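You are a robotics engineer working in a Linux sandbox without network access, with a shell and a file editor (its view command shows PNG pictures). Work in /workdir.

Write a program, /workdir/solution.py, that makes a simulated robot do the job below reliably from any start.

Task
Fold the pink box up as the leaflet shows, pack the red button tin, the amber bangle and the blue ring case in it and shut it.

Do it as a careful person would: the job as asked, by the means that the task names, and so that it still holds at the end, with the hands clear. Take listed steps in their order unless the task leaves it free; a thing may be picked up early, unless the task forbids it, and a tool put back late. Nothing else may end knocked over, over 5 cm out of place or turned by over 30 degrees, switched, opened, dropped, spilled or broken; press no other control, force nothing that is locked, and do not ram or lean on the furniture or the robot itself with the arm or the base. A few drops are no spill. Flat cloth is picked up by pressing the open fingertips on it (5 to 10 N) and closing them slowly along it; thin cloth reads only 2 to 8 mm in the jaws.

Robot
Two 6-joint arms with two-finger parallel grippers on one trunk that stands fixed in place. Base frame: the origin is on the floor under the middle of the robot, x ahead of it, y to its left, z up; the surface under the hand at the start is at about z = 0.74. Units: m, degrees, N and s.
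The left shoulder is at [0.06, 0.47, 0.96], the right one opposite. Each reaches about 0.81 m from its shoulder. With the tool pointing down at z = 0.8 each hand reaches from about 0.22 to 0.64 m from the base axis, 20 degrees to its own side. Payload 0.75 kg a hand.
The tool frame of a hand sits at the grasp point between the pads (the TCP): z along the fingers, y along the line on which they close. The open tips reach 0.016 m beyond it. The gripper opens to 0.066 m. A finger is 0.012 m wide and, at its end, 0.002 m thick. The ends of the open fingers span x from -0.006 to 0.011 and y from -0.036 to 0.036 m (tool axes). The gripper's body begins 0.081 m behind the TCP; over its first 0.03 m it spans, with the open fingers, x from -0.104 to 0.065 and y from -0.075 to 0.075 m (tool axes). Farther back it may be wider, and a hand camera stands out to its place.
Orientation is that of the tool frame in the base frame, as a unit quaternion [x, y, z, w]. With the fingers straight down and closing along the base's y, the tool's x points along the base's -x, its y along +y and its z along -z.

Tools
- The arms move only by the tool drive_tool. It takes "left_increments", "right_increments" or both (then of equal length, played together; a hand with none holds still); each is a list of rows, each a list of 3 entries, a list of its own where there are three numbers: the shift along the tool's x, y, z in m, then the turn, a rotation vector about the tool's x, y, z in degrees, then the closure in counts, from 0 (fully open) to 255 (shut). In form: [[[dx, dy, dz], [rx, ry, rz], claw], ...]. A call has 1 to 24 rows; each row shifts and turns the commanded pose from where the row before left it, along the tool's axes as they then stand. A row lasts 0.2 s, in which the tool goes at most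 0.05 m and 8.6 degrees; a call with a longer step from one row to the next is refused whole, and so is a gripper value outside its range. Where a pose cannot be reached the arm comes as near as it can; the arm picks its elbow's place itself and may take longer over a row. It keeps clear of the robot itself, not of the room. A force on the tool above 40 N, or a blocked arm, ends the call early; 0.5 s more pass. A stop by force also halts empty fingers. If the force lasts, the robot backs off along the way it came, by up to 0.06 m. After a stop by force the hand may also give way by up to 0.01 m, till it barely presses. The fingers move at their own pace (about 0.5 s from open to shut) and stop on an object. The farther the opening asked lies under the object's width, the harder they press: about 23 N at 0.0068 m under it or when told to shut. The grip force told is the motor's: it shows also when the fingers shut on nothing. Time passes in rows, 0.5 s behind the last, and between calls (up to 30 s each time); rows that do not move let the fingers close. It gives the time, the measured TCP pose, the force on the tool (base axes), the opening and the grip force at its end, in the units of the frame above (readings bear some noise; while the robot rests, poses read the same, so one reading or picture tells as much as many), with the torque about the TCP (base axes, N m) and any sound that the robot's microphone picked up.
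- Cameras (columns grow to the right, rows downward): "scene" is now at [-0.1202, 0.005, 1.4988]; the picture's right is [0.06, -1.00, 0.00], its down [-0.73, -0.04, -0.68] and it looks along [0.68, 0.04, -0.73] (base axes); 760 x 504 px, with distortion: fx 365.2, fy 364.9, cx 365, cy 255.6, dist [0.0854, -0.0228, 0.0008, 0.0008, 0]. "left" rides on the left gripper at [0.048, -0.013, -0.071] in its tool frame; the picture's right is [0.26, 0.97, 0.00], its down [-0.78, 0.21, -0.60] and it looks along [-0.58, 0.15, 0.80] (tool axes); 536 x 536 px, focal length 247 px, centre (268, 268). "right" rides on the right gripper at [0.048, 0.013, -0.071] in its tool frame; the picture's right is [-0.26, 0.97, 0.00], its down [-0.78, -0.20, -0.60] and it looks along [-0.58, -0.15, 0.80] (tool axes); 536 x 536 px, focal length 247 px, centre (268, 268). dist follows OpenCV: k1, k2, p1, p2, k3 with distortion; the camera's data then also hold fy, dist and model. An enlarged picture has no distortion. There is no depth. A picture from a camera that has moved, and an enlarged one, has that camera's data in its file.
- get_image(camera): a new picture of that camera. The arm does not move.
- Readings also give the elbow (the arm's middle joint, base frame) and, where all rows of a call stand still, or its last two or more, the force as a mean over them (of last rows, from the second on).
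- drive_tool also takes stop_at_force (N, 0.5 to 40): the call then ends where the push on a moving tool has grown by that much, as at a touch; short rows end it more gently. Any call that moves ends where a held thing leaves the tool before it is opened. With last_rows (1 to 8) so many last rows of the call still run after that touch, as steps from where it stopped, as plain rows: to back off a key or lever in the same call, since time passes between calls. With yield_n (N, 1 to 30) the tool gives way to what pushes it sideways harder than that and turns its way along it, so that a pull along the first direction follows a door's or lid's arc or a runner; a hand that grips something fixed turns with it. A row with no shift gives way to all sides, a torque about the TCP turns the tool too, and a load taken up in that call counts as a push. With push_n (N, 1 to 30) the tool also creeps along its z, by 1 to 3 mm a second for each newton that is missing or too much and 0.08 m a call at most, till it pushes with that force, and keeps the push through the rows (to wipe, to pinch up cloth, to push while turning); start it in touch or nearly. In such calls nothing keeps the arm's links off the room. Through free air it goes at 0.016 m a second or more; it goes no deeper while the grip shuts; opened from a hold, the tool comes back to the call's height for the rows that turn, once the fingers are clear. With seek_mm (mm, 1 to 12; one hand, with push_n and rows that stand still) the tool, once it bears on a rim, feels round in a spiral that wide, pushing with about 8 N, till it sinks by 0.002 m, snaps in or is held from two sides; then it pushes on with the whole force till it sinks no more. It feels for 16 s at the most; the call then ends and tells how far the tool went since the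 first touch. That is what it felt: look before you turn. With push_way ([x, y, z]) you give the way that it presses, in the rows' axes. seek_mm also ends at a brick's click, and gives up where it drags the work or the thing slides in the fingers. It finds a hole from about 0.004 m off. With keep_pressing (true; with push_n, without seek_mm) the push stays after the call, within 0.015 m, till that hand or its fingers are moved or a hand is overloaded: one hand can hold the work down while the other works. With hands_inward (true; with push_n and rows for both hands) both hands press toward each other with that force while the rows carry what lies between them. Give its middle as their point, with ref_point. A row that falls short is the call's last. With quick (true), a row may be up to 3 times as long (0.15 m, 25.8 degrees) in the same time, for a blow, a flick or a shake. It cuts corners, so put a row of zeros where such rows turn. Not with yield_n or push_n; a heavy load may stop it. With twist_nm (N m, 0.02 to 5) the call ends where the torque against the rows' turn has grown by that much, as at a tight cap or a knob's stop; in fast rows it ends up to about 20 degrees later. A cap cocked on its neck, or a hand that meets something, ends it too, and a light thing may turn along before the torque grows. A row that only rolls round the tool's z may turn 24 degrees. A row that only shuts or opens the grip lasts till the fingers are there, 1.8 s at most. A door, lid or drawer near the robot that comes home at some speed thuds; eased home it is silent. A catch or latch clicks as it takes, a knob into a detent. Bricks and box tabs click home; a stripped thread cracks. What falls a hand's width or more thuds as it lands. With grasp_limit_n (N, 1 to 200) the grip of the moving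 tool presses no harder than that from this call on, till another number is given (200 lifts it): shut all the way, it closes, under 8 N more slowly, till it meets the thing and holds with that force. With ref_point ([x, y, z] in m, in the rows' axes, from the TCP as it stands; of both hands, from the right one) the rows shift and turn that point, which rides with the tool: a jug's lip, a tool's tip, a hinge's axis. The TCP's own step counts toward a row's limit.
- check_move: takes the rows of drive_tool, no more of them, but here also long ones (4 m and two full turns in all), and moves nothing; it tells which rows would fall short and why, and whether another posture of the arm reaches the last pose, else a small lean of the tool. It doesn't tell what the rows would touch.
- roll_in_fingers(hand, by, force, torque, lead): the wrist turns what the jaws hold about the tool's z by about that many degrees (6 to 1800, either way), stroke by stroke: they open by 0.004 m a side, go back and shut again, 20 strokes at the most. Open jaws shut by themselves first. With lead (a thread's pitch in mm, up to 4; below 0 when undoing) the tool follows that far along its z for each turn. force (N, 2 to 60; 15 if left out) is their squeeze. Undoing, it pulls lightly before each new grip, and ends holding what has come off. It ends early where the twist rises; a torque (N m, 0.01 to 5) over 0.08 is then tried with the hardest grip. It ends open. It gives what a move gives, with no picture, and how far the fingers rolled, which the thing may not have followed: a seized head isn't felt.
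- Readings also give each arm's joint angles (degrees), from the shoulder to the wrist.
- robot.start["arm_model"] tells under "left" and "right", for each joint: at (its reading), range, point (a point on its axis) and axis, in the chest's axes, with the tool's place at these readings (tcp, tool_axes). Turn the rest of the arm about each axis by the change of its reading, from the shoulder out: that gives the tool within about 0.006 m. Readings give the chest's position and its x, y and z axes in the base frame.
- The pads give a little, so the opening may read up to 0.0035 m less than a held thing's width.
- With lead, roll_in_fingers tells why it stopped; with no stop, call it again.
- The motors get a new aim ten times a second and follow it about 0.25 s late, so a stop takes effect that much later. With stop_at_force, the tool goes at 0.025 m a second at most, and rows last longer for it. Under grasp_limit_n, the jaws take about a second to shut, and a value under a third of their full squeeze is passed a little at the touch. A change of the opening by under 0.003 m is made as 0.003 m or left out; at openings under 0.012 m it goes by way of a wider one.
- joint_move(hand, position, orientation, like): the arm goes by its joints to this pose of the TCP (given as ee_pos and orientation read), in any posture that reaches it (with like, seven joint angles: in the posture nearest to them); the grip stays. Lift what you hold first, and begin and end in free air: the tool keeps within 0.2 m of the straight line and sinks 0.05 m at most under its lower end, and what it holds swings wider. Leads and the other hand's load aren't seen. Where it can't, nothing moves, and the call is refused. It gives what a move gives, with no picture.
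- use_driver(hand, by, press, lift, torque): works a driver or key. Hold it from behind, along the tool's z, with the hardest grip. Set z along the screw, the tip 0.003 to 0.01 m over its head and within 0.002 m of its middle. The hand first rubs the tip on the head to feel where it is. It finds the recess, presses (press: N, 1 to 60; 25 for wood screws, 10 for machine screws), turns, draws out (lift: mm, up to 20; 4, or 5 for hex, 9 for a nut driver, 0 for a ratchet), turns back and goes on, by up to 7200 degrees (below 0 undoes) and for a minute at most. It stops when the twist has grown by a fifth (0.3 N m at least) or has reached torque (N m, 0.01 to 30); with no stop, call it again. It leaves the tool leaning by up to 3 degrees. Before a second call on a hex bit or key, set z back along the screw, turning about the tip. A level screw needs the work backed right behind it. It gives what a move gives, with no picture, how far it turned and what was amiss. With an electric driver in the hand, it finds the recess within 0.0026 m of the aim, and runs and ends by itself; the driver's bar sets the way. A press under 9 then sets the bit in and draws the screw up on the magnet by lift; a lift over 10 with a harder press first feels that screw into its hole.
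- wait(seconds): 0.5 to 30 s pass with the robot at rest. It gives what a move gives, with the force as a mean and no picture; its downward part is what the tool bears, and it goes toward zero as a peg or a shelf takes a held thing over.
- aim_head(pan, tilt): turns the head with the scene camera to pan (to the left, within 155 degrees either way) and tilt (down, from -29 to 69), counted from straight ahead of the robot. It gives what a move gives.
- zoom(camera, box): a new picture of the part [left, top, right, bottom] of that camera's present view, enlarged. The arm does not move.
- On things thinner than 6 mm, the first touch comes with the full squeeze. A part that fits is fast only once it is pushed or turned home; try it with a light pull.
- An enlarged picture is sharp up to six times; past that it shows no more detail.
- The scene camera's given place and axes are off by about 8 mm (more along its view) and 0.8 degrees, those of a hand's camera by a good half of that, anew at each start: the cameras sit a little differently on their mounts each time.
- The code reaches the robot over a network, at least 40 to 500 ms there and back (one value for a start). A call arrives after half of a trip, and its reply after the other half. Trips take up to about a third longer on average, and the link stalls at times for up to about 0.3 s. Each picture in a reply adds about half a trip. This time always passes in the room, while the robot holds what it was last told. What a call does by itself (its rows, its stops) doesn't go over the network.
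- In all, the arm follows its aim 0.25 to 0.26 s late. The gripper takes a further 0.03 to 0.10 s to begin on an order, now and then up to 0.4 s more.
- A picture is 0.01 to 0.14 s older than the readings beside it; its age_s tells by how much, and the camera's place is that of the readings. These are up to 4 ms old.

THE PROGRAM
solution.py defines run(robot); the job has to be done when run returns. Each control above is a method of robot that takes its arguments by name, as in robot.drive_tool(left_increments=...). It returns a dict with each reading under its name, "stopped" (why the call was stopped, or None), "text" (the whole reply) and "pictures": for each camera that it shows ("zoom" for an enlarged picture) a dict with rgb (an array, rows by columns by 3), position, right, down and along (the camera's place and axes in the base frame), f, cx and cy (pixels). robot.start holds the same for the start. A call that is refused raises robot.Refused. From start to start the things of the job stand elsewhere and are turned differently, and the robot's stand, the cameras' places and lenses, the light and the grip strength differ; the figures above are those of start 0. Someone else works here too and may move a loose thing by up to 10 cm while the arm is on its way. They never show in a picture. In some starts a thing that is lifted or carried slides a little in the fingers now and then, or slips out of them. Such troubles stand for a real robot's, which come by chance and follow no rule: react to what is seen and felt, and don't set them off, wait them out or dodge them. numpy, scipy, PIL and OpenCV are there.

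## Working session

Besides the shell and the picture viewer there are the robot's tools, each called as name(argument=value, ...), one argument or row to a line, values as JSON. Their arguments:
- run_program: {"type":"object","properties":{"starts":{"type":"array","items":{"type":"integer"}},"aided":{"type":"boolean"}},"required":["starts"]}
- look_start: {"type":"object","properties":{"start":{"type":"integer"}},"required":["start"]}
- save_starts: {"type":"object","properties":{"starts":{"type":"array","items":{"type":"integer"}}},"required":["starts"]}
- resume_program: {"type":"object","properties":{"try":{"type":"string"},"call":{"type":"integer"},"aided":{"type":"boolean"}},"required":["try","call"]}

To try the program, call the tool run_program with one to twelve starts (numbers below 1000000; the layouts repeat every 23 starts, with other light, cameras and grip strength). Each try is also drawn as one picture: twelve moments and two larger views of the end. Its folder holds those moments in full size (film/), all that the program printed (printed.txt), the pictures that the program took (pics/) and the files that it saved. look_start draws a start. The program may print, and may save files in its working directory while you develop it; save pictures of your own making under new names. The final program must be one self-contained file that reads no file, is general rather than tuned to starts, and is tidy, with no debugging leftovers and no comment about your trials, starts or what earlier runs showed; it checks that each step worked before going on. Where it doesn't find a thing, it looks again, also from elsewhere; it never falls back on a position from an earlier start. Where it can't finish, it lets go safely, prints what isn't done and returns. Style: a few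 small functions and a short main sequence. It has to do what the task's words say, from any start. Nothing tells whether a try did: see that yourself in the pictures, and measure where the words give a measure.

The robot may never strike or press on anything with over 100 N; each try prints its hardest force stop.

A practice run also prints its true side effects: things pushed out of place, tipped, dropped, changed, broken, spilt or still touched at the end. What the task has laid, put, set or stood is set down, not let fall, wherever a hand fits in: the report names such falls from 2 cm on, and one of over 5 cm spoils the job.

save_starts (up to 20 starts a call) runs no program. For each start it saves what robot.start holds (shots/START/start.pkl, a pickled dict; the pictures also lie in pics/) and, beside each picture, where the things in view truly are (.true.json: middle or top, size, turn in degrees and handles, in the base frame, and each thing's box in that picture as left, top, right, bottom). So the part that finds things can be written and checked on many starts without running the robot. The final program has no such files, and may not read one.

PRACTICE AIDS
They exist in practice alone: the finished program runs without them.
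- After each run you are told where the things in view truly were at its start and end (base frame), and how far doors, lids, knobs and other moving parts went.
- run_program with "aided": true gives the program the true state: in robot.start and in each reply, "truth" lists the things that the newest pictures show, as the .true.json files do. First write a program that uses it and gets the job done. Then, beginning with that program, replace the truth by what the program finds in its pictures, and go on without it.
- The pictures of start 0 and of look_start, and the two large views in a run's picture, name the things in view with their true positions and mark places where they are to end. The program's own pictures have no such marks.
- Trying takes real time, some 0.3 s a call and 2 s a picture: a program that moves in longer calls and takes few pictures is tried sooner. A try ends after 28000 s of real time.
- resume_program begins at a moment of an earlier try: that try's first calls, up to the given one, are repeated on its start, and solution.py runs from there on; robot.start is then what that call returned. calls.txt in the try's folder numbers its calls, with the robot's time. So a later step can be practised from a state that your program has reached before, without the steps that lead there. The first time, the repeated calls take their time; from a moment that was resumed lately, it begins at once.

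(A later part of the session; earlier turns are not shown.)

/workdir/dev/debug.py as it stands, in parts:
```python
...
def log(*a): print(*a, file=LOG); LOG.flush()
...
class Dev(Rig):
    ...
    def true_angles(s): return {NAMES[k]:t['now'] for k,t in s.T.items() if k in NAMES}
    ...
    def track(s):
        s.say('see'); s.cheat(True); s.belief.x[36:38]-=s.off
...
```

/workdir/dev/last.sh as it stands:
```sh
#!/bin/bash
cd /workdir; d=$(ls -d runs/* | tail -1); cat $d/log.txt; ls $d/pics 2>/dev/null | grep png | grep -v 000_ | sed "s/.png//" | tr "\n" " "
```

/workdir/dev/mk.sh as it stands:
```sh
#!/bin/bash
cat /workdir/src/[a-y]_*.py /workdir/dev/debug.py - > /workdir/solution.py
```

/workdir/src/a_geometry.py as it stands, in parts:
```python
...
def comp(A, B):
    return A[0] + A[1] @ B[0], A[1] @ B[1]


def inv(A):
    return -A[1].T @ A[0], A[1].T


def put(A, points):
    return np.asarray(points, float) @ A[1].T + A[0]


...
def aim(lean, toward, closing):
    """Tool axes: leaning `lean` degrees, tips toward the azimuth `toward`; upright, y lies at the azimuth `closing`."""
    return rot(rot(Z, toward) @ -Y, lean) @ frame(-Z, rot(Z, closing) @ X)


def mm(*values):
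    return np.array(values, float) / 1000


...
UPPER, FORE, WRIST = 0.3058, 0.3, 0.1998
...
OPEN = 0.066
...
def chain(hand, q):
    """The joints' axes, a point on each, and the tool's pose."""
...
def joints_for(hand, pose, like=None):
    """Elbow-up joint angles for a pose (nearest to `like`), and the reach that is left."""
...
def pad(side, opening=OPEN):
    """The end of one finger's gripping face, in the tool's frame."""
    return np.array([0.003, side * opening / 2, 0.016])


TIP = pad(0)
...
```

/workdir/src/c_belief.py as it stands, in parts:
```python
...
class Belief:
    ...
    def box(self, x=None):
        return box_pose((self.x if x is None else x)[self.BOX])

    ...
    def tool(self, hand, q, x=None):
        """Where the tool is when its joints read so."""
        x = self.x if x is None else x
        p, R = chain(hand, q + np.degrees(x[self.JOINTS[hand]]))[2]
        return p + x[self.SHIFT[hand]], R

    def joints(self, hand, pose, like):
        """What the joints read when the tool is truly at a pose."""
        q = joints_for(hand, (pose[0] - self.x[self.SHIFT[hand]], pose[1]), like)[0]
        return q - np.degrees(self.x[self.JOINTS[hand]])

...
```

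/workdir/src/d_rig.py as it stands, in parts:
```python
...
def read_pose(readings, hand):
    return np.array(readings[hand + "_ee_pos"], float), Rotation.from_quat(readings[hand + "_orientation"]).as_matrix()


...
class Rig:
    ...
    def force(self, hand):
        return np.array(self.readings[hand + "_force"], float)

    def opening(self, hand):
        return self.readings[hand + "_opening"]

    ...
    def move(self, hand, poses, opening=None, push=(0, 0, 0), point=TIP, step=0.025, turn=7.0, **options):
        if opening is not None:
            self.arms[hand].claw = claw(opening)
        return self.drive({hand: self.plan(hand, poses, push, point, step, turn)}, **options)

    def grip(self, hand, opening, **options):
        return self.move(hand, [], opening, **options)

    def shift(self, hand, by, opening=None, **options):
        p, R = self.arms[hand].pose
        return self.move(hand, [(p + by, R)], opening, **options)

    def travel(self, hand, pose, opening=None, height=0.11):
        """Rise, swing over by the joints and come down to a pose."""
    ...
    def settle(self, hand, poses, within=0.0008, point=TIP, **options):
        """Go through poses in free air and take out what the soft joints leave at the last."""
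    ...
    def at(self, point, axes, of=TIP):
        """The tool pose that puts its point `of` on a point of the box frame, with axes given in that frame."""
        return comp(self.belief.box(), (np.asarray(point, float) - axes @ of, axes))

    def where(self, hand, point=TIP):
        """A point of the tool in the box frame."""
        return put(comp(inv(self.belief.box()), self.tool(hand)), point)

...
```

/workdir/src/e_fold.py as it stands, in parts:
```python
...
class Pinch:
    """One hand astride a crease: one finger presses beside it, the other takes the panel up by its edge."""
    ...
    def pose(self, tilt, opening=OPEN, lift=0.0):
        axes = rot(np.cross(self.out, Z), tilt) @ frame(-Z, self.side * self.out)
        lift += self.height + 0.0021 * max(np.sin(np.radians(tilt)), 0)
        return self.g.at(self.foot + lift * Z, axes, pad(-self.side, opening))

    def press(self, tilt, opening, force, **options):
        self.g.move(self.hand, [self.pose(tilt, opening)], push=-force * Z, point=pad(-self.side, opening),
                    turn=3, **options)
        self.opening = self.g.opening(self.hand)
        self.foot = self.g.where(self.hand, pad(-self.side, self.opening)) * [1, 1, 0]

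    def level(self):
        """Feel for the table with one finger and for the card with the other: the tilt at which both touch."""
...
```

resume_program(
  try="026_start5",
  call=26,
  aided=true,
)

```text
start 5: the program ran to its end; ended at 415 s after 165 calls; force stops 1, the hardest at 48 N; side effects: none; picture: runs/028_start5/film.png
truly, at the start (base frame, m): pink box middle [0.416, -0.016, 0.741], turned 178.0 degrees; red button tin middle [0.443, 0.259, 0.749], turned -97.0 degrees; pink box inside top [0.416, -0.017, 0.742], turned 178.0 degrees; amber bangle middle [0.56, 0.279, 0.749], turned -93.0 degrees; blue ring case middle [0.59, 0.191, 0.752], turned 130.0 degrees; pink box right side middle [0.303, -0.012, 0.741], turned to -0.0 degrees (shut 90.0, open 0.0); pink box right back ear middle [0.3, -0.114, 0.741], turned to 0.0 degrees (shut 90.0, open 0.0); pink box inner wall middle [0.421, 0.144, 0.741], turned to -0.0 degrees (shut 90.0, open 0.0); small folded orange t-shirt middle [0.44, 0.485, 0.771], turned -89.0 degrees; pink box wall top middle [0.42, 0.115, 0.741], turned to -0.0 degrees (shut 90.0, open 0.0); pink box right front ear middle [0.307, 0.09, 0.741], turned to -0.0 degrees (shut 90.0, open 0.0); pink box back wall middle [0.412, -0.118, 0.741], turned to -0.0 degrees (shut 90.0, open 0.0); pink box right lid wing middle [0.307, -0.215, 0.741], turned to 0.0 degrees (shut 90.0, open 0.0); small folded blue t-shirt middle [0.443, 0.489, 0.75], turned -91.0 degrees; pink box front wall middle [0.419, 0.086, 0.741], turned to -0.0 degrees (shut 90.0, open 0.0); pink box lid middle [0.409, -0.215, 0.741], turned to 0.0 degrees (shut 90.0, open 0.0)
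truly, at the end (base frame, m): pink box middle [0.298, -0.143, 0.741], turned 173.0 degrees; red button tin middle [0.443, 0.259, 0.749], turned -97.0 degrees; pink box inside top [0.298, -0.145, 0.743], turned 173.0 degrees; amber bangle middle [0.56, 0.279, 0.749], turned -93.0 degrees; blue ring case middle [0.59, 0.191, 0.752], turned 130.0 degrees; pink box left lid wing middle [0.356, -0.355, 0.761], turned to 91.7 degrees (shut 90.0, open 0.0); pink box lid middle [0.275, -0.342, 0.741], turned to 0.1 degrees (shut 90.0, open 0.0); pink box lid flap middle [0.264, -0.434, 0.742], turned to 1.4 degrees (shut 90.0, open 0.0); pink box left back ear middle [0.398, -0.257, 0.744], turned to 0.0 degrees (shut 90.0, open 0.0); pink box back wall middle [0.287, -0.245, 0.741], turned to -0.1 degrees (shut 90.0, open 0.0); pink box left side middle [0.41, -0.157, 0.744], turned to 6.0 degrees (shut 90.0, open 0.0); pink box right side middle [0.187, -0.13, 0.741], turned to -0.0 degrees (shut 90.0, open 0.0); small folded orange t-shirt middle [0.44, 0.485, 0.771], turned -89.0 degrees; pink box left front ear middle [0.422, -0.055, 0.744], turned to -0.0 degrees (shut 90.0, open 0.0); pink box front wall middle [0.31, -0.042, 0.741], turned to 0.0 degrees (shut 90.0, open 0.0); small folded blue t-shirt middle [0.443, 0.489, 0.75], turned -91.0 degrees
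truly, parts that move: pink box right side turns from 90 (shut) to 0 (open) degrees: -0 at the start, -0 to -0 on the way, -0 at the end; pink box right back ear turns from 90 (shut) to 0 (open) degrees: 0 at the start, 0 to 0 on the way, -0 at the end; pink box inner wall turns from 90 (shut) to 0 (open) degrees: -0 at the start, -0 to 0.1 on the way, 0 at the end; pink box wall top turns from 90 (shut) to 0 (open) degrees: -0 at the start, -0.1 to -0 on the way, -0 at the end; pink box right front ear turns from 90 (shut) to 0 (open) degrees: -0 at the start, -0 to -0 on the way, -0 at the end; pink box back wall turns from 90 (shut) to 0 (open) degrees: -0 at the start, -0.1 to 0.1 on the way, -0.1 at the end; pink box right lid wing turns from 90 (shut) to 0 (open) degrees: 0 at the start, 0 to 0 on the way, 0 at the end; pink box front wall turns from 90 (shut) to 0 (open) degrees: -0 at the start, -0 to 0.1 on the way, 0 at the end
```

```bash
cd /workdir && dev/last.sh
```

```text
32 table   r [141.7 -21.   -1.7] F[ 0.  0. 10.] op65/0  box[-4  1  1]0 
33 card    r [142.1 -20.5   1.3] F[ 2.  2. 16.] op66/0  box[-4  1  1]0 
34 down    r [142.3 -20.8  -1.6] F[-5. -5. 25.] op66/2  box[-4  1  1]0 
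35  b-2.6  r [139.6 -20.4  -1.1] F[ 4.  4. 15.] op62/9  box[-3  1  1]0 
36  b4.0   r [139.2 -20.3   6. ] F[ 6.  4. 14.] op62/9 far=8.2 box[-3  1  1]0 
37  b12.0  r [127.4 -21.5  11.2] F[ 1.  2. 15.] op51/0  box[-4  1  1]0 
38  b12.0  r [115.3 -22.7   9.2] F[ 6.  5. 13.] op39/0  box[-4  0  1]0 
39  b12.0  r [103.  -23.3   6.8] F[ 6.  4. 12.] op27/0  box[-5  0  1]-1 
40  b12.0  r [ 90.3 -24.2   4.4] F[ 6.  4. 14.] op16/0  box[-6 -1  1]-1 
41  b12.0  r [ 85.1 -24.8   3.3] F[ 7.  5. 12.] op10/0  box[-7 -2  1]-1 
42  b22.0  r [ 82.4 -26.3   5.6] F[ 6.  4. 13.] op10/0  box[-8 -3  1]-1 
43  b34.0  r [ 79.1 -26.7   6.9] F[ 3.  2. 17.] op9/0  box[-9 -4  1]-1 
44  b46.0  r [ 76.6 -26.5   7.7] F[ 2. -0. 25.] op8/0  box[-9 -4  1]-1 
45 held     box[-9 -4  1]-1 
47 eased   r [ 81.9 -27.    2.5] F[ 2.  1. -2.] op12/0  box[-10  -4   1]-1 
expect 77.96341119472406
49 see      box[-10  -4   1]-1 
55 down    r [141.8 -22.6  -1.9] F[-7. -4. 30.] op65/0  box[-4  1  1]0 
56  b-2.6  r [140.2 -22.6  -1. ] F[ 6.  5. 13.] op62/9  box[-2  1  1]0 
57  b4.0   r [139.7 -22.5   5.7] F[ 5.  4. 14.] op62/10 far=7.8 box[-2  1  1]0 
58  b12.0  r [137.3 -23.5  13.9] F[ 5.  4. 13.] op62/9 far=17 box[-3  1  1]0 
59  b22.0  r [123.8 -25.1  19.7] F[ 4.  4. 12.] op50/0  box[-4  1  1]0 
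60  b22.0  r [111.1 -26.3  15.5] F[ 6.  5. 13.] op37/0  box[-5 -1  1]-1 
61  b22.0  r [ 98.7 -27.2  11. ] F[ 6.  5. 12.] op25/0  box[-5 -1  1]-1 
62  b22.0  r [ 85.9 -28.2   6.2] F[ 5.  4. 13.] op12/0  box[-6 -3  1]-1 
63  b22.0  r [ 82.5 -29.2   5.3] F[ 4.  4. 13.] op10/0  box[-8 -4  1]-1 
64  b34.0  r [ 80.4 -29.3   7.1] F[ 4.  2. 20.] op9/0  box[-8 -4  1]-1 
65  b46.0  r [ 80.6 -29.3  10.6] F[ 5.  3. 26.] op12/0  box[-8 -4  1]-1 
66 held     box[-9 -4  1]-1 
68 eased   r [ 83.5 -30.    2. ] F[ 1.  2. -2.] op12/0  box[-9 -4  1]-1 
expect 75.00978311517352
70 see      box[-9 -4  1]-1 
76 down    r [142.6 -21.9  -1.7] F[-1. -1. 32.] op66/0  box[-4  1  1]0 
77  b-2.3  r [138.2 -21.6  -0.8] F[-0.  2. 16.] op62/9  box[-4  1  1]0 
78  b4.0   r [137.9 -21.6   5.5] F[ 5.  3. 14.] op62/9 far=9 box[-4  1  1]0 
79  b12.0  r [134.5 -23.1  13.4] F[ 5.  5. 14.] op59/9 far=18 box[-6  1  1]0 
80  b22.0  r [120.1 -25.2  18.8] F[ 2.  3. 14.] op47/0 far=4.6 box[-8  0  1]-1 
81  b22.0  r [107.1 -25.9  14.5] F[ 5.  5. 12.] op35/0  box[-9 -1  1]-1 
82  b22.0  r [ 94.9 -26.7  10. ] F[ 6.  5. 13.] op22/0  box[-10  -2   1]-1 
83  b22.0  r [ 82.9 -27.6   5.2] F[ 6.  5. 12.] op9/0  box[-10  -2   1]-1 
84  b34.0  r [ 81.  -27.8   7.1] F[ 1.  0. 24.] op9/0  box[-11  -3   1]-1 
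85  b46.0  r [ 79.8 -27.5   9.2] F[ 3.  1. 28.] op10/0  box[-11  -3   1]-1 
86 held     box[-11  -3   1]-1 
88 eased   r [ 83.7 -28.5   2.5] F[ 0.  0. -1.] op12/0 far=3.8 box[-11  -3   1]-1 
expect 75.901316579221
90 see      box[-11  -3   1]-1 
96 down    r [142.6 -23.2  -1. ] F[-3. -3. 32.] op66/1  box[-4  1  1]0 
97  b-2.0  r [138.3 -22.7  -0.4] F[ 2.  3. 16.] op62/10 far=4.5 box[-4  1  1]0 
98  b4.0   r [138.  -22.6   6. ] F[ 4.  3. 13.] op62/10 far=12 box[-4  1  1]0 
99  b12.0  r [135.5 -22.9  13.9] F[ 6.  5. 12.] op61/9 far=20 box[-4  1  1]-1 
100  b22.0  r [124.3 -27.9  19.7] F[ 4.  2. 11.] op50/0 far=7.8 box[-11   0   1]-2 
101  b22.0  r [111.4 -29.   15.6] F[ 4.  4. 11.] op37/0  box[-13  -1   1]-2 
102  b22.0  r [100.5 -30.1  12. ] F[ 5.  4. 12.] op28/0  box[-15  -2   1]-2 
103  b22.0  r [ 87.5 -31.4   7.3] F[ 5.  4. 12.] op15/0  box[-16  -3   1]-2 
104  b22.0  r [ 81.9 -32.1   5.4] F[ 6.  5. 12.] op10/0  box[-17  -4   1]-2 
105  b34.0  r [ 80.1 -32.    7. ] F[ 3.  1. 24.] op9/0  box[-17  -4   1]-2 
106  b46.0  r [ 79.4 -31.9   9.3] F[ 4.  1. 26.] op10/0  box[-17  -4   1]-2 
107 held     box[-17  -4   1]-2 
109 eased   r [ 84.7 -31.9   2.6] F[ 2.  1. -2.] op12/0 far=5.7 box[-17  -4   1]-2 
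expect 76.09779199295409
111 see      box[-13  -4   1]-2 
115 table   r [ 130.3 -214.2   -1.2] F[-0. -2. 10.] op66/0  box[-4  1  1]0 
116 card    r [ 130.7 -214.2    1.6] F[ 2.  1. 18.] op66/0  box[-4  1  1]0 
117 down    r [ 130.8 -214.1   -1.4] F[-6. -2. 26.] op66/0  box[-4  1  1]0 
118  b-2.4  r [ 127.  -214.1   -1.1] F[ 1.  0. 20.] op62/9  box[-4  1  1]0 
119  b4.0   r [ 126.5 -214.1    5.8] F[ 4.  2. 16.] op61/9 fW=9 box[-4  1  1]0 
120  b12.0  r [ 124.7 -213.9   14.2] F[ 6.  2. 14.] op60/9 fW=20 box[-4  1  1]0 
121  b22.0  r [ 113.8 -214.8   20.4] F[3. 2. 7.] op51/0 fW=8.3 box[-3  0  1]0 
122  b22.0  r [ 104.2 -215.1   17.1] F[ 6.  2. 12.] op40/0  box[-3  0  1]0 
123  b22.0  r [  93.  -215.    12.2] F[ 4.  1. 17.] op28/0  box[-3  0  1]0 
124  b22.0  r [  82.5 -214.8    8.2] F[ 3.  1. 18.] op17/0  box[-3  0  1]0 
125  b34.0  r [  80.3 -214.3   11.1] F[ 6.  0. 21.] op16/0  box[-3  0  1]0 
126  b46.0  r [  77.2 -213.9   12.9] F[ 4.  1. 29.] op15/0  box[-3  0  1]0 
127  b46.0  r [  71.9 -213.7    8.1] F[ 7. -0. 22.] op8/0  box[-3  0  1]0 
128 held     box[-4  0  1]0 
130 eased   r [  85.6 -214.1    2.2] F[ 1. -0. -2.] op19/0 fW=6.5 box[-4  0  1]0 
expect 78.52618811067595
132 see      box[ 0 -3  1]2 
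138 down    r [ 129.  -215.3   -0.8] F[-2. -1. 34.] op66/1  box[-4  1  1]0 
139  b-1.3  r [ 125.1 -215.     0.6] F[ 0. -0. 17.] op63/9 fW=8.0 box[-4  1  1]0 
140  b4.0   r [ 124.7 -214.9    5.9] F[ 4.  2. 14.] op62/9 fW=15 box[-4  1  1]0 
141  b12.0  r [ 117.8 -215.9   13. ] F[ 6.  1. 10.] op54/7 fW=24 box[-7  0  1]-1 
142  b12.0  r [ 114.  -217.    12.3] F[ 7.  1. 14.] op51/9 fW=22 box[-10   0   1]-1 
143  b22.0  r [ 105.2 -218.7   18. ] F[5. 2. 7.] op42/8 fW=28 box[-15   0   1]-2 
144  b22.0  r [ 103.6 -219.    18.3] F[ 8.  2. 14.] op42/10 fW=28 box[-16   0   1]-2 
145  b34.0  r [  98.7 -218.6   25.6] F[ 8.  1. 22.] op42/9 fW=39 box[-15   0   1]-2 
146  b46.0  r [  92.8 -217.9   32.2] F[ 5. -0. 28.] op42/9 fW=50 box[-15   0   1]-2 
147  b46.0  r [  92.6 -218.    32.4] F[ 7.  0. 28.] op42/9  box[-15   0   1]-2 
148 held     box[-15   0   1]-2 
150 eased   r [ 104.1 -218.5   19. ] F[ 1.  0. -1.] op43/0 fW=23 box[-19  -1   1]-1 
expect 31.136000000000003
152 see      box[-20   0   1]-2 
157 down    r [ 127.3 -216.7   -0.3] F[-3. -1. 33.] op66/0  box[-4  1  1]0 
158  b-0.4  r [ 122.2 -216.4    1. ] F[-0.  2. 18.] op61/9  box[-4  1  1]0 
159  b4.0   r [ 121.  -216.4    5.6] F[ 2.  3. 14.] op60/9 fW=30 box[-4  1  1]0 
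160  b12.0  r [ 114.8 -217.2   12.5] F[6. 2. 8.] op52/4 fW=41 box[-6  1  1]0 
161  b12.0  r [ 105.1 -219.4   10.5] F[3. 1. 7.] op42/3 fW=38 box[-12   2   1]-2 
162  b12.0  r [ 100.2 -220.7    9.8] F[ 7.  2. 12.] op39/9 fW=37 box[-17   1   1]-2 
163  b22.0  r [  97.1 -220.8   16.1] F[ 4.  3. 11.] op38/9 fW=47 box[-17   1   1]-2 
164  b34.0  r [  92.8 -220.1   23. ] F[ 7.  1. 19.] op37/9 fW=59 box[-17   1   1]-2 
165  b46.0  r [  87.4 -219.3   28.9] F[ 5. -0. 28.] op37/9 fW=71 box[-17   1   1]-2 
166  b46.0  r [  87.2 -219.3   28.9] F[ 7. -1. 28.] op37/9  box[-17   1   1]-2 
167 held     box[-17   1   1]-2 
169 eased   r [  99.5 -219.2    3.5] F[-1. -0. -2.] op38/0 fW=32 box[-17   1   1]-2 
expect 59.335564308899606
171 see      box[-17   1   1]-2 
175 down    r [ 125.1 -216.3   -0.2] F[-2. -3. 37.] op66/0  box[-4  1  1]0 
176  b-0.4  r [ 114.6 -216.2    0.5] F[-3.  0. 23.] op56/4 fW=38 box[-4  1  1]0 
177  b-0.4  r [ 105.6 -216.3    1.2] F[ 1.  0. 15.] op47/1 fW=54 box[-4  1  1]0 
178  b-0.4  r [  96.3 -216.3    1.2] F[ 2.  2. 16.] op37/2 fW=67 box[-4  1  1]0 
179  b-0.4  r [  85.8 -216.3    0.9] F[ 2.  0. 16.] op27/2 fW=80 box[-4  1  1]0 
180  b-0.4  r [  83.5 -216.3    1.1] F[ 3.  2. 16.] op25/2 fW=83 box[-4  1  1]0 
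181  b4.0   r [  83.4 -216.3    3.1] F[ 6.  3. 11.] op25/3 fW=87 box[-4  1  1]0 
182  b12.0  r [  82.3 -216.5    6.7] F[ 6.  4. 12.] op24/2 fW=95 box[-4  1  1]0 
183  b22.0  r [  78.8 -216.3    9.9] F[ 4.  0. 12.] op22/1 fW=110 box[-4  1  1]0 
184  b34.0  r [  75.5 -215.7   13.2] F[ 5.  0. 22.] op20/0 fW=120 box[-4  1  1]0 
185  b46.0  r [  68.9 -215.1   12.7] F[ 5. -0. 28.] op15/0 fW=136 box[-4  1  1]0 
186  b46.0  r [  64.1 -215.1    8.3] F[ 8.  0. 24.] op9/11 fW=155 box[-4  1  1]0 
187 held     box[-4  1  1]0 
   STOP 188 stopped in row 2 (right hand): the force on the tool passed its limit at 48 N (the readings are from after the
189 eased   r [  82.4 -214.2    3.6] F[-2. -2.  1.] op24/0 fW=92 box[-6  2  1]0 
expect 82.24362926923281
191 see      box[-6  2  1]0 
== mark end call 191 t 414.8
```

```bash
cd /workdir && dev/mk.sh <<'E'
def main(g):
    h='right'
    def trial(name,v,w,limit,force,bias,tilts,gap=0.010):
        p=Pinch(g,h,name,v,w,-1,limit,force); out=g.belief.box()[1]@p.out; p.foot=p.crease-gap*p.out
        g.travel(h,p.pose(-2,lift=0.03),OPEN,height=0.03); g.settle(h,[p.pose(-4.5,lift=0.008)]); b0=p.level(); p.press(b0,OPEN,force,step=0.002); table=g.where(h,pad(-1))[2]
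        g.arms[h].claw=255; p.press(b0,OPEN-0.004,force,grasp_limit_n=limit,rest=2); op=op0=p.opening
        for b in tilts:
            g.move(h,[p.pose(b,op)],push=-force*Z-bias*out,point=pad(1,op),turn=3); op=g.opening(h); a=g.true_angles()[name]
            B=g.where(h,pad(-1,op)); A=g.where(h,pad(1,op)); t=comp(inv(g.belief.box()),g.tool(h))[1]
            corner=0.001+w*np.sin(np.radians(a))-0.001*np.cos(np.radians(a))
            log(f"b{b} tilt {np.degrees(np.arcsin(-t[2,1])):.1f} roll {np.degrees(np.arcsin(t[2,0])):.1f} yaw {np.degrees(np.arctan2(-t[1,1],-t[0,1])):.1f} a={a} rel {1000*(B[2]-table-corner):.1f} op {op*1000:.1f}/{g.readings['right_gripper_force']} A{(A*1000).round(1)} F{g.force(h).round(0)} box{g.T['pink box']['centre']}")
            if op<op0-0.015: break
        g.move(h,[p.pose(b/2,op,0.003)]); g.grip(h,OPEN); g.shift(h,0.03*Z); g.track()
    trial('far',-0.02,0.052,11,20,0,range(0,40,2))
    trial('far wing',-0.214,0.0443,11,28,0,range(0,46,4),gap=0.017)
E
```

```text
(no output)
```

resume_program(
  try="026_start5",
  call=26,
  aided=true,
)

```text
start 5: the program ran to its end; ended at 131 s after 37 calls; force stops 0; side effects: none; picture: runs/029_start5/film.png
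truly, at the start (base frame, m): pink box middle [0.416, -0.016, 0.741], turned 178.0 degrees; red button tin middle [0.443, 0.259, 0.749], turned -97.0 degrees; pink box inside top [0.416, -0.017, 0.742], turned 178.0 degrees; amber bangle middle [0.56, 0.279, 0.749], turned -93.0 degrees; blue ring case middle [0.59, 0.191, 0.752], turned 130.0 degrees; pink box right side middle [0.303, -0.012, 0.741], turned to -0.0 degrees (shut 90.0, open 0.0); pink box right back ear middle [0.3, -0.114, 0.741], turned to 0.0 degrees (shut 90.0, open 0.0); pink box inner wall middle [0.421, 0.144, 0.741], turned to -0.0 degrees (shut 90.0, open 0.0); small folded orange t-shirt middle [0.44, 0.485, 0.771], turned -89.0 degrees; pink box wall top middle [0.42, 0.115, 0.741], turned to -0.0 degrees (shut 90.0, open 0.0); pink box right front ear middle [0.307, 0.09, 0.741], turned to -0.0 degrees (shut 90.0, open 0.0); pink box back wall middle [0.412, -0.118, 0.741], turned to -0.0 degrees (shut 90.0, open 0.0); pink box right lid wing middle [0.307, -0.215, 0.741], turned to 0.0 degrees (shut 90.0, open 0.0); small folded blue t-shirt middle [0.443, 0.489, 0.75], turned -91.0 degrees; pink box front wall middle [0.419, 0.086, 0.741], turned to -0.0 degrees (shut 90.0, open 0.0); pink box lid middle [0.409, -0.215, 0.741], turned to 0.0 degrees (shut 90.0, open 0.0)
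truly, at the end (base frame, m): pink box middle [0.362, -0.123, 0.741], turned -180.0 degrees; red button tin middle [0.443, 0.259, 0.749], turned -97.0 degrees; pink box inside top [0.362, -0.125, 0.743], turned -180.0 degrees; amber bangle middle [0.56, 0.279, 0.749], turned -93.0 degrees; blue ring case middle [0.59, 0.191, 0.752], turned 130.0 degrees; pink box left lid wing middle [0.464, -0.326, 0.745], turned to 10.3 degrees (shut 90.0, open 0.0); pink box lid middle [0.362, -0.323, 0.741], turned to 0.0 degrees (shut 90.0, open 0.0); pink box lid flap middle [0.362, -0.416, 0.741], turned to 0.1 degrees (shut 90.0, open 0.0); pink box left back ear middle [0.474, -0.225, 0.742], turned to 0.0 degrees (shut 90.0, open 0.0); pink box back wall middle [0.362, -0.225, 0.741], turned to -0.0 degrees (shut 90.0, open 0.0); pink box right lid wing middle [0.26, -0.326, 0.741], turned to 0.0 degrees (shut 90.0, open 0.0); pink box right back ear middle [0.25, -0.225, 0.741], turned to 0.0 degrees (shut 90.0, open 0.0); pink box left side middle [0.475, -0.123, 0.742], turned to 1.3 degrees (shut 90.0, open 0.0); pink box right side middle [0.249, -0.123, 0.741], turned to 0.0 degrees (shut 90.0, open 0.0); small folded orange t-shirt middle [0.44, 0.485, 0.771], turned -89.0 degrees; pink box left front ear middle [0.474, -0.021, 0.742], turned to 0.0 degrees (shut 90.0, open 0.0)
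truly, parts that move: pink box right side turns from 90 (shut) to 0 (open) degrees: -0 at the start, -0 to -0 on the way, 0 at the end; pink box right back ear turns from 90 (shut) to 0 (open) degrees: 0 at the start, 0 to 0 on the way, 0 at the end; pink box inner wall turns from 90 (shut) to 0 (open) degrees: -0 at the start, -0 to 0.1 on the way, 0.1 at the end; pink box wall top turns from 90 (shut) to 0 (open) degrees: -0 at the start, -0.1 to -0 on the way, -0.1 at the end; pink box right front ear turns from 90 (shut) to 0 (open) degrees: -0 at the start, -0 to -0 on the way, -0 at the end; pink box back wall turns from 90 (shut) to 0 (open) degrees: -0 at the start, -0.1 to -0 on the way, -0 at the end; pink box right lid wing turns from 90 (shut) to 0 (open) degrees: 0 at the start, 0 to 0 on the way, 0 at the end; pink box front wall turns from 90 (shut) to 0 (open) degrees: -0 at the start, -0 to -0 on the way, 0 at the end
```

```bash
cd /workdir && dev/last.sh
```

```text
30 table   r [141.7 -21.2  -1.5] F[-1. -1.  7.] op66/0  box[-4  1  1]0 
31 card    r [142.2 -20.7   1.4] F[ 2.  1. 16.] op66/0  box[-4  1  1]0 
b0 tilt 0.3 roll 0.0 yaw 0.2 a=2.9 rel 0.2 op 61.9/9.6 A[ 77.6 -21.1   0.9] F[ 4.  3. 15.] box[0.353, -0.12, 0.741]
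b2 tilt 2.2 roll -0.1 yaw 0.3 a=5.1 rel 0.3 op 61.9/8.8 A[ 77.8 -20.9   1. ] F[ 4.  4. 16.] box[0.353, -0.12, 0.741]
b4 tilt 4.3 roll 0.0 yaw 0.3 a=7.6 rel 0.5 op 61.9/10.0 A[ 77.6 -20.9   1.2] F[ 4.  4. 14.] box[0.353, -0.12, 0.741]
b6 tilt 6.2 roll -0.0 yaw 0.3 a=10.0 rel 0.3 op 61.6/9.4 A[ 77.6 -21.1   1.2] F[ 5.  5. 14.] box[0.353, -0.12, 0.741]
b8 tilt 8.1 roll 0.0 yaw 0.3 a=12.3 rel 0.3 op 61.6/10.0 A[ 77.4 -21.1   1.2] F[ 4.  3. 14.] box[0.353, -0.12, 0.741]
b10 tilt 9.8 roll 0.0 yaw 0.1 a=14.3 rel 0.3 op 61.6/9.8 A[ 77.3 -20.9   1.2] F[ 6.  5. 13.] box[0.353, -0.12, 0.741]
b12 tilt 11.8 roll -0.2 yaw 0.1 a=16.6 rel 0.8 op 61.2/8.5 A[ 77.4 -20.8   1.6] F[ 5.  4. 12.] box[0.353, -0.12, 0.741]
b14 tilt 13.2 roll 0.2 yaw -0.3 a=1.3 rel 11.3 op 41.8/0.1 A[ 79.2 -21.8   1.4] F[-4. -1. 17.] box[0.353, -0.12, 0.741]
44 see      box[0 1 1]0 
50 table   r [ 131.6 -215.    -1.1] F[1. 0. 8.] op66/0  box[-4  1  1]0 
51 card    r [ 132.2 -214.8    1.5] F[ 2.  1. 20.] op66/0  box[-4  1  1]0 
b0 tilt 0.2 roll -0.1 yaw 0.1 a=3.3 rel 0.0 op 58.0/9.0 A[  66.3 -214.7    0.9] F[ 2.  1. 24.] box[0.356, -0.12, 0.741]
b4 tilt 4.3 roll -0.0 yaw 0.1 a=8.6 rel 0.0 op 58.0/10.2 A[  66.2 -214.6    0.9] F[ 3.  2. 24.] box[0.356, -0.12, 0.741]
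b8 tilt 8.0 roll -0.1 yaw 0.1 a=13.5 rel 0.1 op 57.6/9.9 A[  66.2 -214.6    1. ] F[ 4.  1. 22.] box[0.356, -0.12, 0.741]
b12 tilt 12.0 roll -0.0 yaw 0.1 a=18.8 rel 0.3 op 57.2/9.6 A[  66.3 -214.5    1.3] F[ 7.  2. 19.] box[0.356, -0.12, 0.741]
b16 tilt 16.1 roll 0.2 yaw 0.1 a=24.1 rel 0.5 op 56.5/9.1 A[  66.5 -214.5    1.6] F[ 8.  3. 19.] box[0.356, -0.12, 0.741]
b20 tilt 19.7 roll 0.3 yaw -0.1 a=28.8 rel 0.6 op 56.2/9.5 A[  65.6 -214.5    1.7] F[ 9.  3. 19.] box[0.356, -0.12, 0.741]
b24 tilt 22.3 roll 0.4 yaw -0.5 a=10.3 rel 2.1 op 18.4/0.0 A[  70.4 -215.2    1.6] F[-3. -0. 16.] box[0.359, -0.121, 0.741]
63 see     fW=10 box[ 2 -2  1]0 
== mark end call 63 t 131.2
```

```bash
cd /workdir && python3 - <<'E'
s=open('src/d_rig.py').read()
s=s.replace('''    def opening(self, hand):''','''    def side_force(self, hand):
        """The force across the fingers in the tool's axes, from the wrist's torque, which bears little friction."""
        R = read_pose(self.readings, hand)[1]
        torque = R.T @ (self.readings[hand + "_moment"] + np.cross(WRIST * R[:, 2], self.force(hand)))
        return np.cross(torque, Z) / (WRIST + TIP[2])

    def opening(self, hand):''')
open('src/d_rig.py','w').write(s)
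E
dev/mk.sh <<'E'
def main(g):
    h='right'
    def trial(name,v,w,limit,force,bias,tilts,gap=0.010,side=-1):
        log(name,limit,force,bias)
        p=Pinch(g,h,name,v,w,side,limit,force); out=g.belief.box()[1]@p.out; p.foot=p.crease-gap*p.out
        g.travel(h,p.pose(-2,lift=0.03),OPEN,height=0.03); g.settle(h,[p.pose(-4.5,lift=0.008)]); g.say=lambda *a:0; b0=p.level(); del g.say; p.press(b0,OPEN,force,step=0.002); table=g.where(h,pad(side))[2]
        g.arms[h].claw=255; p.press(b0,OPEN-0.004,force,grasp_limit_n=limit,rest=2); op=op0=p.opening
        for b in tilts:
            g.move(h,[p.pose(b,op)],push=-force*Z-bias*out,point=pad(-side,op),turn=3); op=g.opening(h); a=g.true_angles()[name]
            B=g.where(h,pad(side,op)); A=g.where(h,pad(-side,op)); t=comp(inv(g.belief.box()),g.tool(h))[1]
            corner=0.001+w*np.sin(np.radians(a))-0.001*np.cos(np.radians(a))
            log(f"b{b} {np.degrees(np.arcsin(side*t[2,1])):.1f} a={a} rel {1000*(B[2]-table-corner):.1f} op {op*1000:.1f}/{g.readings['right_gripper_force']} A{(A*1000).round(1)} F{g.force(h).round(0)} S{g.side_force(h)[:2].round(1)} box{g.T['pink box']['centre'][0]}")
            if op<op0-0.015: break
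        g.move(h,[p.pose(b/2,op,0.003)]); g.grip(h,OPEN); g.shift(h,0.03*Z); g.track()
    T=(0,4,8,11,14,17,20,24,28,32,36,40,45)
    trial('far',-0.02,0.052,7,20,0,T)
    trial('far',-0.02,0.052,16,28,0,T)
    trial('far wing',-0.214,0.0443,7,20,-4,T,gap=0.017)
E
```

```text
(no output)
```

resume_program(
  try="026_start5",
  call=26,
  aided=true,
)

```text
start 5: the program ran to its end; ended at 161 s after 57 calls; force stops 0; side effects: none; picture: runs/030_start5/film.png
truly, at the start (base frame, m): pink box middle [0.416, -0.016, 0.741], turned 178.0 degrees; red button tin middle [0.443, 0.259, 0.749], turned -97.0 degrees; pink box inside top [0.416, -0.017, 0.742], turned 178.0 degrees; amber bangle middle [0.56, 0.279, 0.749], turned -93.0 degrees; blue ring case middle [0.59, 0.191, 0.752], turned 130.0 degrees; pink box right side middle [0.303, -0.012, 0.741], turned to -0.0 degrees (shut 90.0, open 0.0); pink box right back ear middle [0.3, -0.114, 0.741], turned to 0.0 degrees (shut 90.0, open 0.0); pink box inner wall middle [0.421, 0.144, 0.741], turned to -0.0 degrees (shut 90.0, open 0.0); small folded orange t-shirt middle [0.44, 0.485, 0.771], turned -89.0 degrees; pink box wall top middle [0.42, 0.115, 0.741], turned to -0.0 degrees (shut 90.0, open 0.0); pink box right front ear middle [0.307, 0.09, 0.741], turned to -0.0 degrees (shut 90.0, open 0.0); pink box back wall middle [0.412, -0.118, 0.741], turned to -0.0 degrees (shut 90.0, open 0.0); pink box right lid wing middle [0.307, -0.215, 0.741], turned to 0.0 degrees (shut 90.0, open 0.0); small folded blue t-shirt middle [0.443, 0.489, 0.75], turned -91.0 degrees; pink box front wall middle [0.419, 0.086, 0.741], turned to -0.0 degrees (shut 90.0, open 0.0); pink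 box lid middle [0.409, -0.215, 0.741], turned to 0.0 degrees (shut 90.0, open 0.0)
truly, at the end (base frame, m): pink box middle [0.346, -0.123, 0.741], turned 179.0 degrees; red button tin middle [0.443, 0.259, 0.749], turned -97.0 degrees; pink box inside top [0.346, -0.125, 0.743], turned 179.0 degrees; amber bangle middle [0.56, 0.279, 0.749], turned -93.0 degrees; blue ring case middle [0.59, 0.191, 0.752], turned 130.0 degrees; pink box left lid wing middle [0.444, -0.328, 0.741], turned to 0.2 degrees (shut 90.0, open 0.0); pink box lid middle [0.342, -0.323, 0.741], turned to 0.0 degrees (shut 90.0, open 0.0); pink box left back ear middle [0.453, -0.227, 0.753], turned to 0.0 degrees (shut 90.0, open 0.0); pink box lid flap middle [0.339, -0.416, 0.741], turned to 0.1 degrees (shut 90.0, open 0.0); pink box back wall middle [0.344, -0.225, 0.741], turned to -0.0 degrees (shut 90.0, open 0.0); pink box right lid wing middle [0.239, -0.324, 0.741], turned to 0.0 degrees (shut 90.0, open 0.0); pink box left side middle [0.456, -0.126, 0.753], turned to 26.7 degrees (shut 90.0, open 0.0); pink box right back ear middle [0.231, -0.222, 0.741], turned to 0.0 degrees (shut 90.0, open 0.0); pink box right side middle [0.233, -0.121, 0.741], turned to 0.0 degrees (shut 90.0, open 0.0); small folded orange t-shirt middle [0.44, 0.485, 0.771], turned -89.0 degrees; pink box left front ear middle [0.458, -0.024, 0.753], turned to 0.0 degrees (shut 90.0, open 0.0)
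truly, parts that move: pink box right side turns from 90 (shut) to 0 (open) degrees: -0 at the start, -0 to -0 on the way, 0 at the end; pink box right back ear turns from 90 (shut) to 0 (open) degrees: 0 at the start, 0 to 0 on the way, 0 at the end; pink box inner wall turns from 90 (shut) to 0 (open) degrees: -0 at the start, -0 to 0.1 on the way, 0.1 at the end; pink box wall top turns from 90 (shut) to 0 (open) degrees: -0 at the start, -0.1 to -0 on the way, -0.1 at the end; pink box right front ear turns from 90 (shut) to 0 (open) degrees: -0 at the start, -0 to -0 on the way, -0 at the end; pink box back wall turns from 90 (shut) to 0 (open) degrees: -0 at the start, -0 to -0 on the way, -0 at the end; pink box right lid wing turns from 90 (shut) to 0 (open) degrees: 0 at the start, 0 to 0 on the way, 0 at the end; pink box front wall turns from 90 (shut) to 0 (open) degrees: -0 at the start, -0 to 0.1 on the way, 0 at the end
```

```bash
cd /workdir && dev/last.sh
```

```text
far 7 20 0
b0 0.6 a=3.3 rel 0.2 op 61.9/6.7 A[ 77.9 -20.8   1.1] F[ 4.  4. 16.] S[-3.9 -0.9] box0.353
b4 4.0 a=7.5 rel -0.0 op 61.6/6.3 A[ 77.9 -20.9   1. ] F[ 4.  4. 15.] S[-3.6 -1.2] box0.353
b8 8.2 a=12.5 rel 0.2 op 61.6/5.2 A[ 77.5 -20.9   1.2] F[ 5.  4. 13.] S[-4.  -3.9] box0.353
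b11 10.9 a=15.7 rel 0.5 op 61.2/4.2 A[ 77.5 -21.1   1.5] F[ 5.  6. 13.] S[-4.8 -4.5] box0.353
b14 13.8 a=19.1 rel 0.4 op 60.8/8.9 A[ 77.  -21.4   1.4] F[ 6.  5. 13.] S[-4.1 -6.3] box0.352
b17 16.8 a=22.6 rel 0.4 op 60.5/8.1 A[ 76.8 -21.5   1.5] F[ 6.  5. 14.] S[-3.8 -6.4] box0.352
b20 19.5 a=25.7 rel 0.6 op 60.5/7.0 A[ 76.  -22.    1.6] F[ 6.  4. 13.] S[-3.8 -7. ] box0.352
b24 23.4 a=30.3 rel 0.8 op 59.8/5.6 A[ 76.2 -22.    1.8] F[ 5.  5. 13.] S[-3.6 -7.3] box0.352
b28 26.5 a=9.7 rel 10.6 op 35.3/0.2 A[ 78.8 -22.6   2.1] F[-0. -0.  8.] S[ 0.1 -2.4] box0.353
45 see     far=10 box[-1  0  1]-1 
far 16 28 0
b0 0.6 a=12.8 rel -9.0 op 60.5/15.5 A[ 77.7 -20.6   0.8] F[ 2.  3. 25.] S[-2.5  1.8] box0.355
b4 4.2 a=17.4 rel -9.1 op 60.1/14.6 A[ 77.5 -20.5   0.9] F[ 4.  4. 23.] S[-3.2 -1.6] box0.355
b8 8.4 a=20.9 rel -8.5 op 52.9/8.0 A[ 81.4 -21.4   1.2] F[ 6.  5. 18.] S[-4.2 -6. ] box0.352
b11 11.0 a=23.2 rel -8.3 op 48.2/15.8 A[ 82.1 -23.1   1.9] F[ 9.  5. 19.] S[-3.9 -9.5] box0.349
b14 13.7 a=26.1 rel -8.1 op 47.9/14.4 A[ 80.6 -24.1   2.3] F[ 8.  5. 19.] S[-4.5 -9. ] box0.347
b17 16.7 a=29.0 rel -8.0 op 47.9/14.4 A[ 79.9 -24.3   2.4] F[ 8.  6. 20.] S[ -4.8 -10.4] box0.347
b20 19.6 a=32.1 rel -8.1 op 47.5/14.4 A[ 79.7 -24.    2.6] F[ 8.  5. 22.] S[ -3.6 -11.7] box0.346
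b24 23.2 a=35.6 rel -7.8 op 47.5/14.0 A[ 79.3 -24.3   2.8] F[ 9.  6. 21.] S[ -4.5 -12.8] box0.346
b28 27.2 a=39.6 rel -7.6 op 47.5/14.8 A[ 78.8 -24.3   2.9] F[ 5.  3. 24.] S[ -1.3 -12.1] box0.346
b32 30.8 a=43.3 rel -7.6 op 47.5/14.1 A[ 78.8 -24.1   2.9] F[ 6.  3. 24.] S[ -1.7 -13.9] box0.346
b36 34.6 a=47.0 rel -7.0 op 47.5/14.4 A[ 78.6 -23.9   3.2] F[ 2. -0. 28.] S[  1.1 -13.8] box0.346
b40 38.3 a=50.8 rel -6.7 op 47.5/13.8 A[ 78.1 -23.9   3.3] F[ 1. -1. 33.] S[  2.1 -17.4] box0.346
b45 43.1 a=55.7 rel -6.3 op 47.5/14.0 A[ 78.  -23.6   3.4] F[ 1. -2. 34.] S[  2.6 -20.4] box0.346
68 see     far=27 box[-19   1   1]-1 
far wing 7 20 -4
b0 0.4 a=3.3 rel -0.1 op 60.5/6.9 A[  65. -215.    1.] F[-6.  1. 19.] S[-0.8  9.5] box0.34
b4 4.6 a=8.9 rel 0.0 op 60.5/6.6 A[  64.8 -214.8    1. ] F[-5.  0. 18.] S[-0.1  7.7] box0.34
b8 8.6 a=0.2 rel 8.8 op 43.6/0.0 A[  71.3 -214.8    1.4] F[-1.  3.  5.] S[-2.3  1. ] box0.344
83 see      box[ 2 -1  1]1 
== mark end call 83 t 161.1
```

```bash
cd /workdir && dev/mk.sh <<'E'
def main(g):
    h='right'; arm=g.arms[h]
    def show(tag):
        q=g.joints(h); qc=joints_for(h,arm.command,q)[0]; axes,points,tool=chain(h,q); F=g.force(h); M=np.array(g.readings[h+'_moment'])
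        tau=np.cross(axes,tool[0]-points)@F+axes@M
        log(f"{tag:6s} F{F.round(1)} S{(tool[1]@g.side_force(h))[:2].round(1)} dq{(q-qc).round(2)} tau{tau.round(2)} err{((put(g.tool(h),TIP)-put(arm.pose,TIP))*1000).round(1)}")
    R=aim(0,0,180); P=lambda u,v,z: g.at(mm(u,v,z),R)
    g.travel(h,P(160,-20,30),0,height=0.03)
    for tag,p in (('+x',(175,-20,30)),('-x',(160,-20,30)),('+y',(160,-5,30)),('-y',(160,-20,30)),('+z',(160,-20,45)),('-z',(160,-20,5))):
        g.move(h,[P(*p)],rest=3); show(tag)
    for push in ((0,0,-5),(0,0,-12),(0,0,-20),(0,0,-12),(0,0,-20),(4,0,-20),(-4,0,-20),(0,0,-20),(0,4,-20),(0,-4,-20),(0,0,-20),(0,0,-5)):
        g.move(h,[P(160,-20,-1.3)],push=np.array(push,float),rest=3,step=0.003); show(','.join(map(str,push)))
    g.move(h,[P(160,-20,30)])
E
```

```text
(no output)
```

resume_program(
  try="026_start5",
  call=26,
  aided=true,
)

```text
start 5: the program ran to its end; ended at 102 s after 20 calls; force stops 0; side effects: none; picture: runs/031_start5/film.png
truly, at the start (base frame, m): pink box middle [0.416, -0.016, 0.741], turned 178.0 degrees; red button tin middle [0.443, 0.259, 0.749], turned -97.0 degrees; pink box inside top [0.416, -0.017, 0.742], turned 178.0 degrees; amber bangle middle [0.56, 0.279, 0.749], turned -93.0 degrees; blue ring case middle [0.59, 0.191, 0.752], turned 130.0 degrees; pink box right side middle [0.303, -0.012, 0.741], turned to -0.0 degrees (shut 90.0, open 0.0); pink box right back ear middle [0.3, -0.114, 0.741], turned to 0.0 degrees (shut 90.0, open 0.0); pink box inner wall middle [0.421, 0.144, 0.741], turned to -0.0 degrees (shut 90.0, open 0.0); small folded orange t-shirt middle [0.44, 0.485, 0.771], turned -89.0 degrees; pink box wall top middle [0.42, 0.115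, 0.741], turned to -0.0 degrees (shut 90.0, open 0.0); pink box right front ear middle [0.307, 0.09, 0.741], turned to -0.0 degrees (shut 90.0, open 0.0); pink box back wall middle [0.412, -0.118, 0.741], turned to -0.0 degrees (shut 90.0, open 0.0); pink box right lid wing middle [0.307, -0.215, 0.741], turned to 0.0 degrees (shut 90.0, open 0.0); small folded blue t-shirt middle [0.443, 0.489, 0.75], turned -91.0 degrees; pink box front wall middle [0.419, 0.086, 0.741], turned to -0.0 degrees (shut 90.0, open 0.0); pink box lid middle [0.409, -0.215, 0.741], turned to 0.0 degrees (shut 90.0, open 0.0)
truly, at the end (base frame, m): pink box middle [0.352, -0.12, 0.741], turned -180.0 degrees; red button tin middle [0.443, 0.259, 0.749], turned -97.0 degrees; pink box inside top [0.352, -0.121, 0.743], turned -180.0 degrees; amber bangle middle [0.56, 0.279, 0.749], turned -93.0 degrees; blue ring case middle [0.59, 0.191, 0.752], turned 130.0 degrees; pink box left side middle [0.465, -0.12, 0.741], turned to 0.0 degrees (shut 90.0, open 0.0); pink box left back ear middle [0.464, -0.221, 0.741], turned to 0.0 degrees (shut 90.0, open 0.0); pink box left front ear middle [0.464, -0.018, 0.741], turned to 0.0 degrees (shut 90.0, open 0.0); pink box back wall middle [0.352, -0.222, 0.741], turned to -0.0 degrees (shut 90.0, open 0.0); pink box left lid wing middle [0.455, -0.323, 0.741], turned to 0.0 degrees (shut 90.0, open 0.0); pink box front wall middle [0.352, -0.018, 0.741], turned to 0.0 degrees (shut 90.0, open 0.0); pink box wall top middle [0.352, 0.011, 0.741], turned to -0.1 degrees (shut 90.0, open 0.0); box leaflet middle [0.759, -0.13, 0.873], turned -97.0 degrees; pink box inner wall middle [0.352, 0.04, 0.741], turned to 0.1 degrees (shut 90.0, open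 0.0); pink box lid middle [0.352, -0.319, 0.741], turned to 0.0 degrees (shut 90.0, open 0.0); pink box right side middle [0.239, -0.12, 0.741], turned to 0.0 degrees (shut 90.0, open 0.0)
truly, parts that move: pink box right side turns from 90 (shut) to 0 (open) degrees: -0 at the start, -0 to -0 on the way, 0 at the end; pink box right back ear turns from 90 (shut) to 0 (open) degrees: 0 at the start, 0 to 0 on the way, 0 at the end; pink box inner wall turns from 90 (shut) to 0 (open) degrees: -0 at the start, -0 to 0.1 on the way, 0.1 at the end; pink box wall top turns from 90 (shut) to 0 (open) degrees: -0 at the start, -0.1 to -0 on the way, -0.1 at the end; pink box right front ear turns from 90 (shut) to 0 (open) degrees: -0 at the start, -0 to -0 on the way, -0 at the end; pink box back wall turns from 90 (shut) to 0 (open) degrees: -0 at the start, -0 to -0 on the way, -0 at the end; pink box right lid wing turns from 90 (shut) to 0 (open) degrees: 0 at the start, 0 to 0 on the way, 0 at the end; pink box front wall turns from 90 (shut) to 0 (open) degrees: -0 at the start, -0 to -0 on the way, 0 at the end
```

```bash
cd /workdir && dev/last.sh
```

```text
+x     F[-5.8 -3.9  0.9] S[-5.1 -3.3] dq[ 0.12 -0.    1.77 -0.15 -0.77  0.21] tau[0.07 0.61 1.63 0.07 1.32 0.04] err[-0.3 -1.  -0.9]
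-x     F[ 5.5  2.9 -1.9] S[4.8 2.4] dq[-0.12  1.97  0.68 -0.04 -0.24 -0.42] tau[-0.49  0.09 -1.21 -0.2  -1.14 -0.03] err[-0.5 -1.2 -1.5]
+y     F[-5.6 -4.3  0.9] S[-5.1 -3.6] dq[ 0.09 -0.04  1.77 -0.04 -0.64 -0.18] tau[-0.01  0.63  1.69  0.05  1.34  0.03] err[-2.   0.3 -0.6]
-y     F[ 3.5  2.8 -1.4] S[3.2 2.6] dq[ 0.07  2.18  0.28 -0.22  0.27  0.16] tau[ 0.12  0.02 -0.92  0.04 -0.88 -0.02] err[-0.4 -2.  -1.6]
+z     F[ 0.   0.  -2.1] S[0.4 0.1] dq[ 0.02  2.4   0.76 -0.11  0.07  0.09] tau[-0.01  1.1   0.52 -0.02 -0.08  0.01] err[ 0.2 -1.7 -1.9]
-z     F[-0.1  0.5  2. ] S[-0.4  0.1] dq[ 0.05  0.26  0.33 -0.05  0.13  0.05] tau[ 0.28 -1.07 -0.52  0.06  0.06 -0.02] err[-0.2 -1.3 -0.6]
0,0,-5 F[-1.4 -1.  14.7] S[-2.1 -1.3] dq[ 0.03 -0.57  0.38 -0.06  0.1   0.03] tau[-0.01 -7.73 -3.35  0.04  0.52  0.02] err[-1.  -2.3 -0.2]
0,0,-12 F[ 0.  -0.4 21.7] S[-0.8 -1. ] dq[ 0.02 -1.52  0.11 -0.03 -0.1   0.01] tau[ -0.2  -11.93  -5.72  -0.05   0.26   0.02] err[-1.  -2.3 -0.2]
0,0,-20 F[ 1.3  0.3 26.5] S[0.6 0. ] dq[ 0.01 -2.44 -0.5  -0.01 -0.06  0.01] tau[ -0.33 -15.    -7.59  -0.06  -0.11   0.03] err[-0.9 -2.3 -0.3]
0,0,-12 F[-3.5 -1.6  3.5] S[-3.6 -1.3] dq[-0.    0.25  0.97  0.1  -0.16 -0.06] tau[ 0.44 -1.16  0.26  0.21  0.79 -0.  ] err[-1.2 -2.2 -0.2]
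0,0,-20 F[ 0.8 -0.3 26.9] S[ 0.3 -0.4] dq[ 0.05 -2.46 -0.47 -0.13 -0.09  0.09] tau[ -0.38 -15.11  -7.5   -0.1   -0.    -0.02] err[-0.9 -2.3 -0.3]
4,0,-20 F[-11.4  -3.7  15.8] S[-11.   -3.1] dq[ 1.32 -0.51  0.42  0.85  1.01 -0.04] tau[ 2.07 -6.52 -0.75  0.81  2.32  0.04] err[-0.9 -2.2 -0.3]
-4,0,-20 F[ 5.3  0.2 20.6] S[ 5.8 -0. ] dq[-1.46 -2.41 -1.18 -1.16 -0.82 -0.83] tau[ -1.51 -12.62  -7.23  -0.74  -1.02  -0.16] err[-1.1 -2.4 -0.2]
0,0,-20 F[-2.4 -0.7 13.5] S[-2.7 -0.6] dq[ 0.   -0.46 -0.29  0.08  0.62 -0.17] tau[ 0.52 -7.04 -2.93  0.22  0.55 -0.04] err[-1.1 -2.3 -0.3]
0,4,-20 F[-4.8 -8.5 15.2] S[-4.9 -9.5] dq[-1.94 -0.28 -0.03 -1.44  1.17  0.12] tau[-2.21 -6.46 -1.15 -0.99  2.05 -0.02] err[-0.9 -2.2 -0.2]
0,-4,-20 F[ 4.8  9.9 23.7] S[4.1 9.7] dq[ 1.84 -2.41 -1.    0.99 -0.75  0.23] tau[  2.8  -15.32  -9.63   1.12  -1.95   0.07] err[-0.9 -2.3 -0.2]
0,0,-20 F[-3.7 -4.3 17.7] S[-3.6 -4. ] dq[-0.17 -1.01 -0.09 -0.31  0.39  0.05] tau[-0.66 -8.81 -3.15 -0.25  1.13 -0.05] err[-1.  -2.3 -0.2]
0,0,-5 F[-1.6 -1.4 -0.4] S[-1.5 -1.6] dq[-0.15  1.3   1.01 -0.16 -0.01  0.  ] tau[-0.11  0.7   0.82 -0.08  0.47  0.01] err[-0.8 -1.2 -0.1]
== mark end call 46 t 101.7
```

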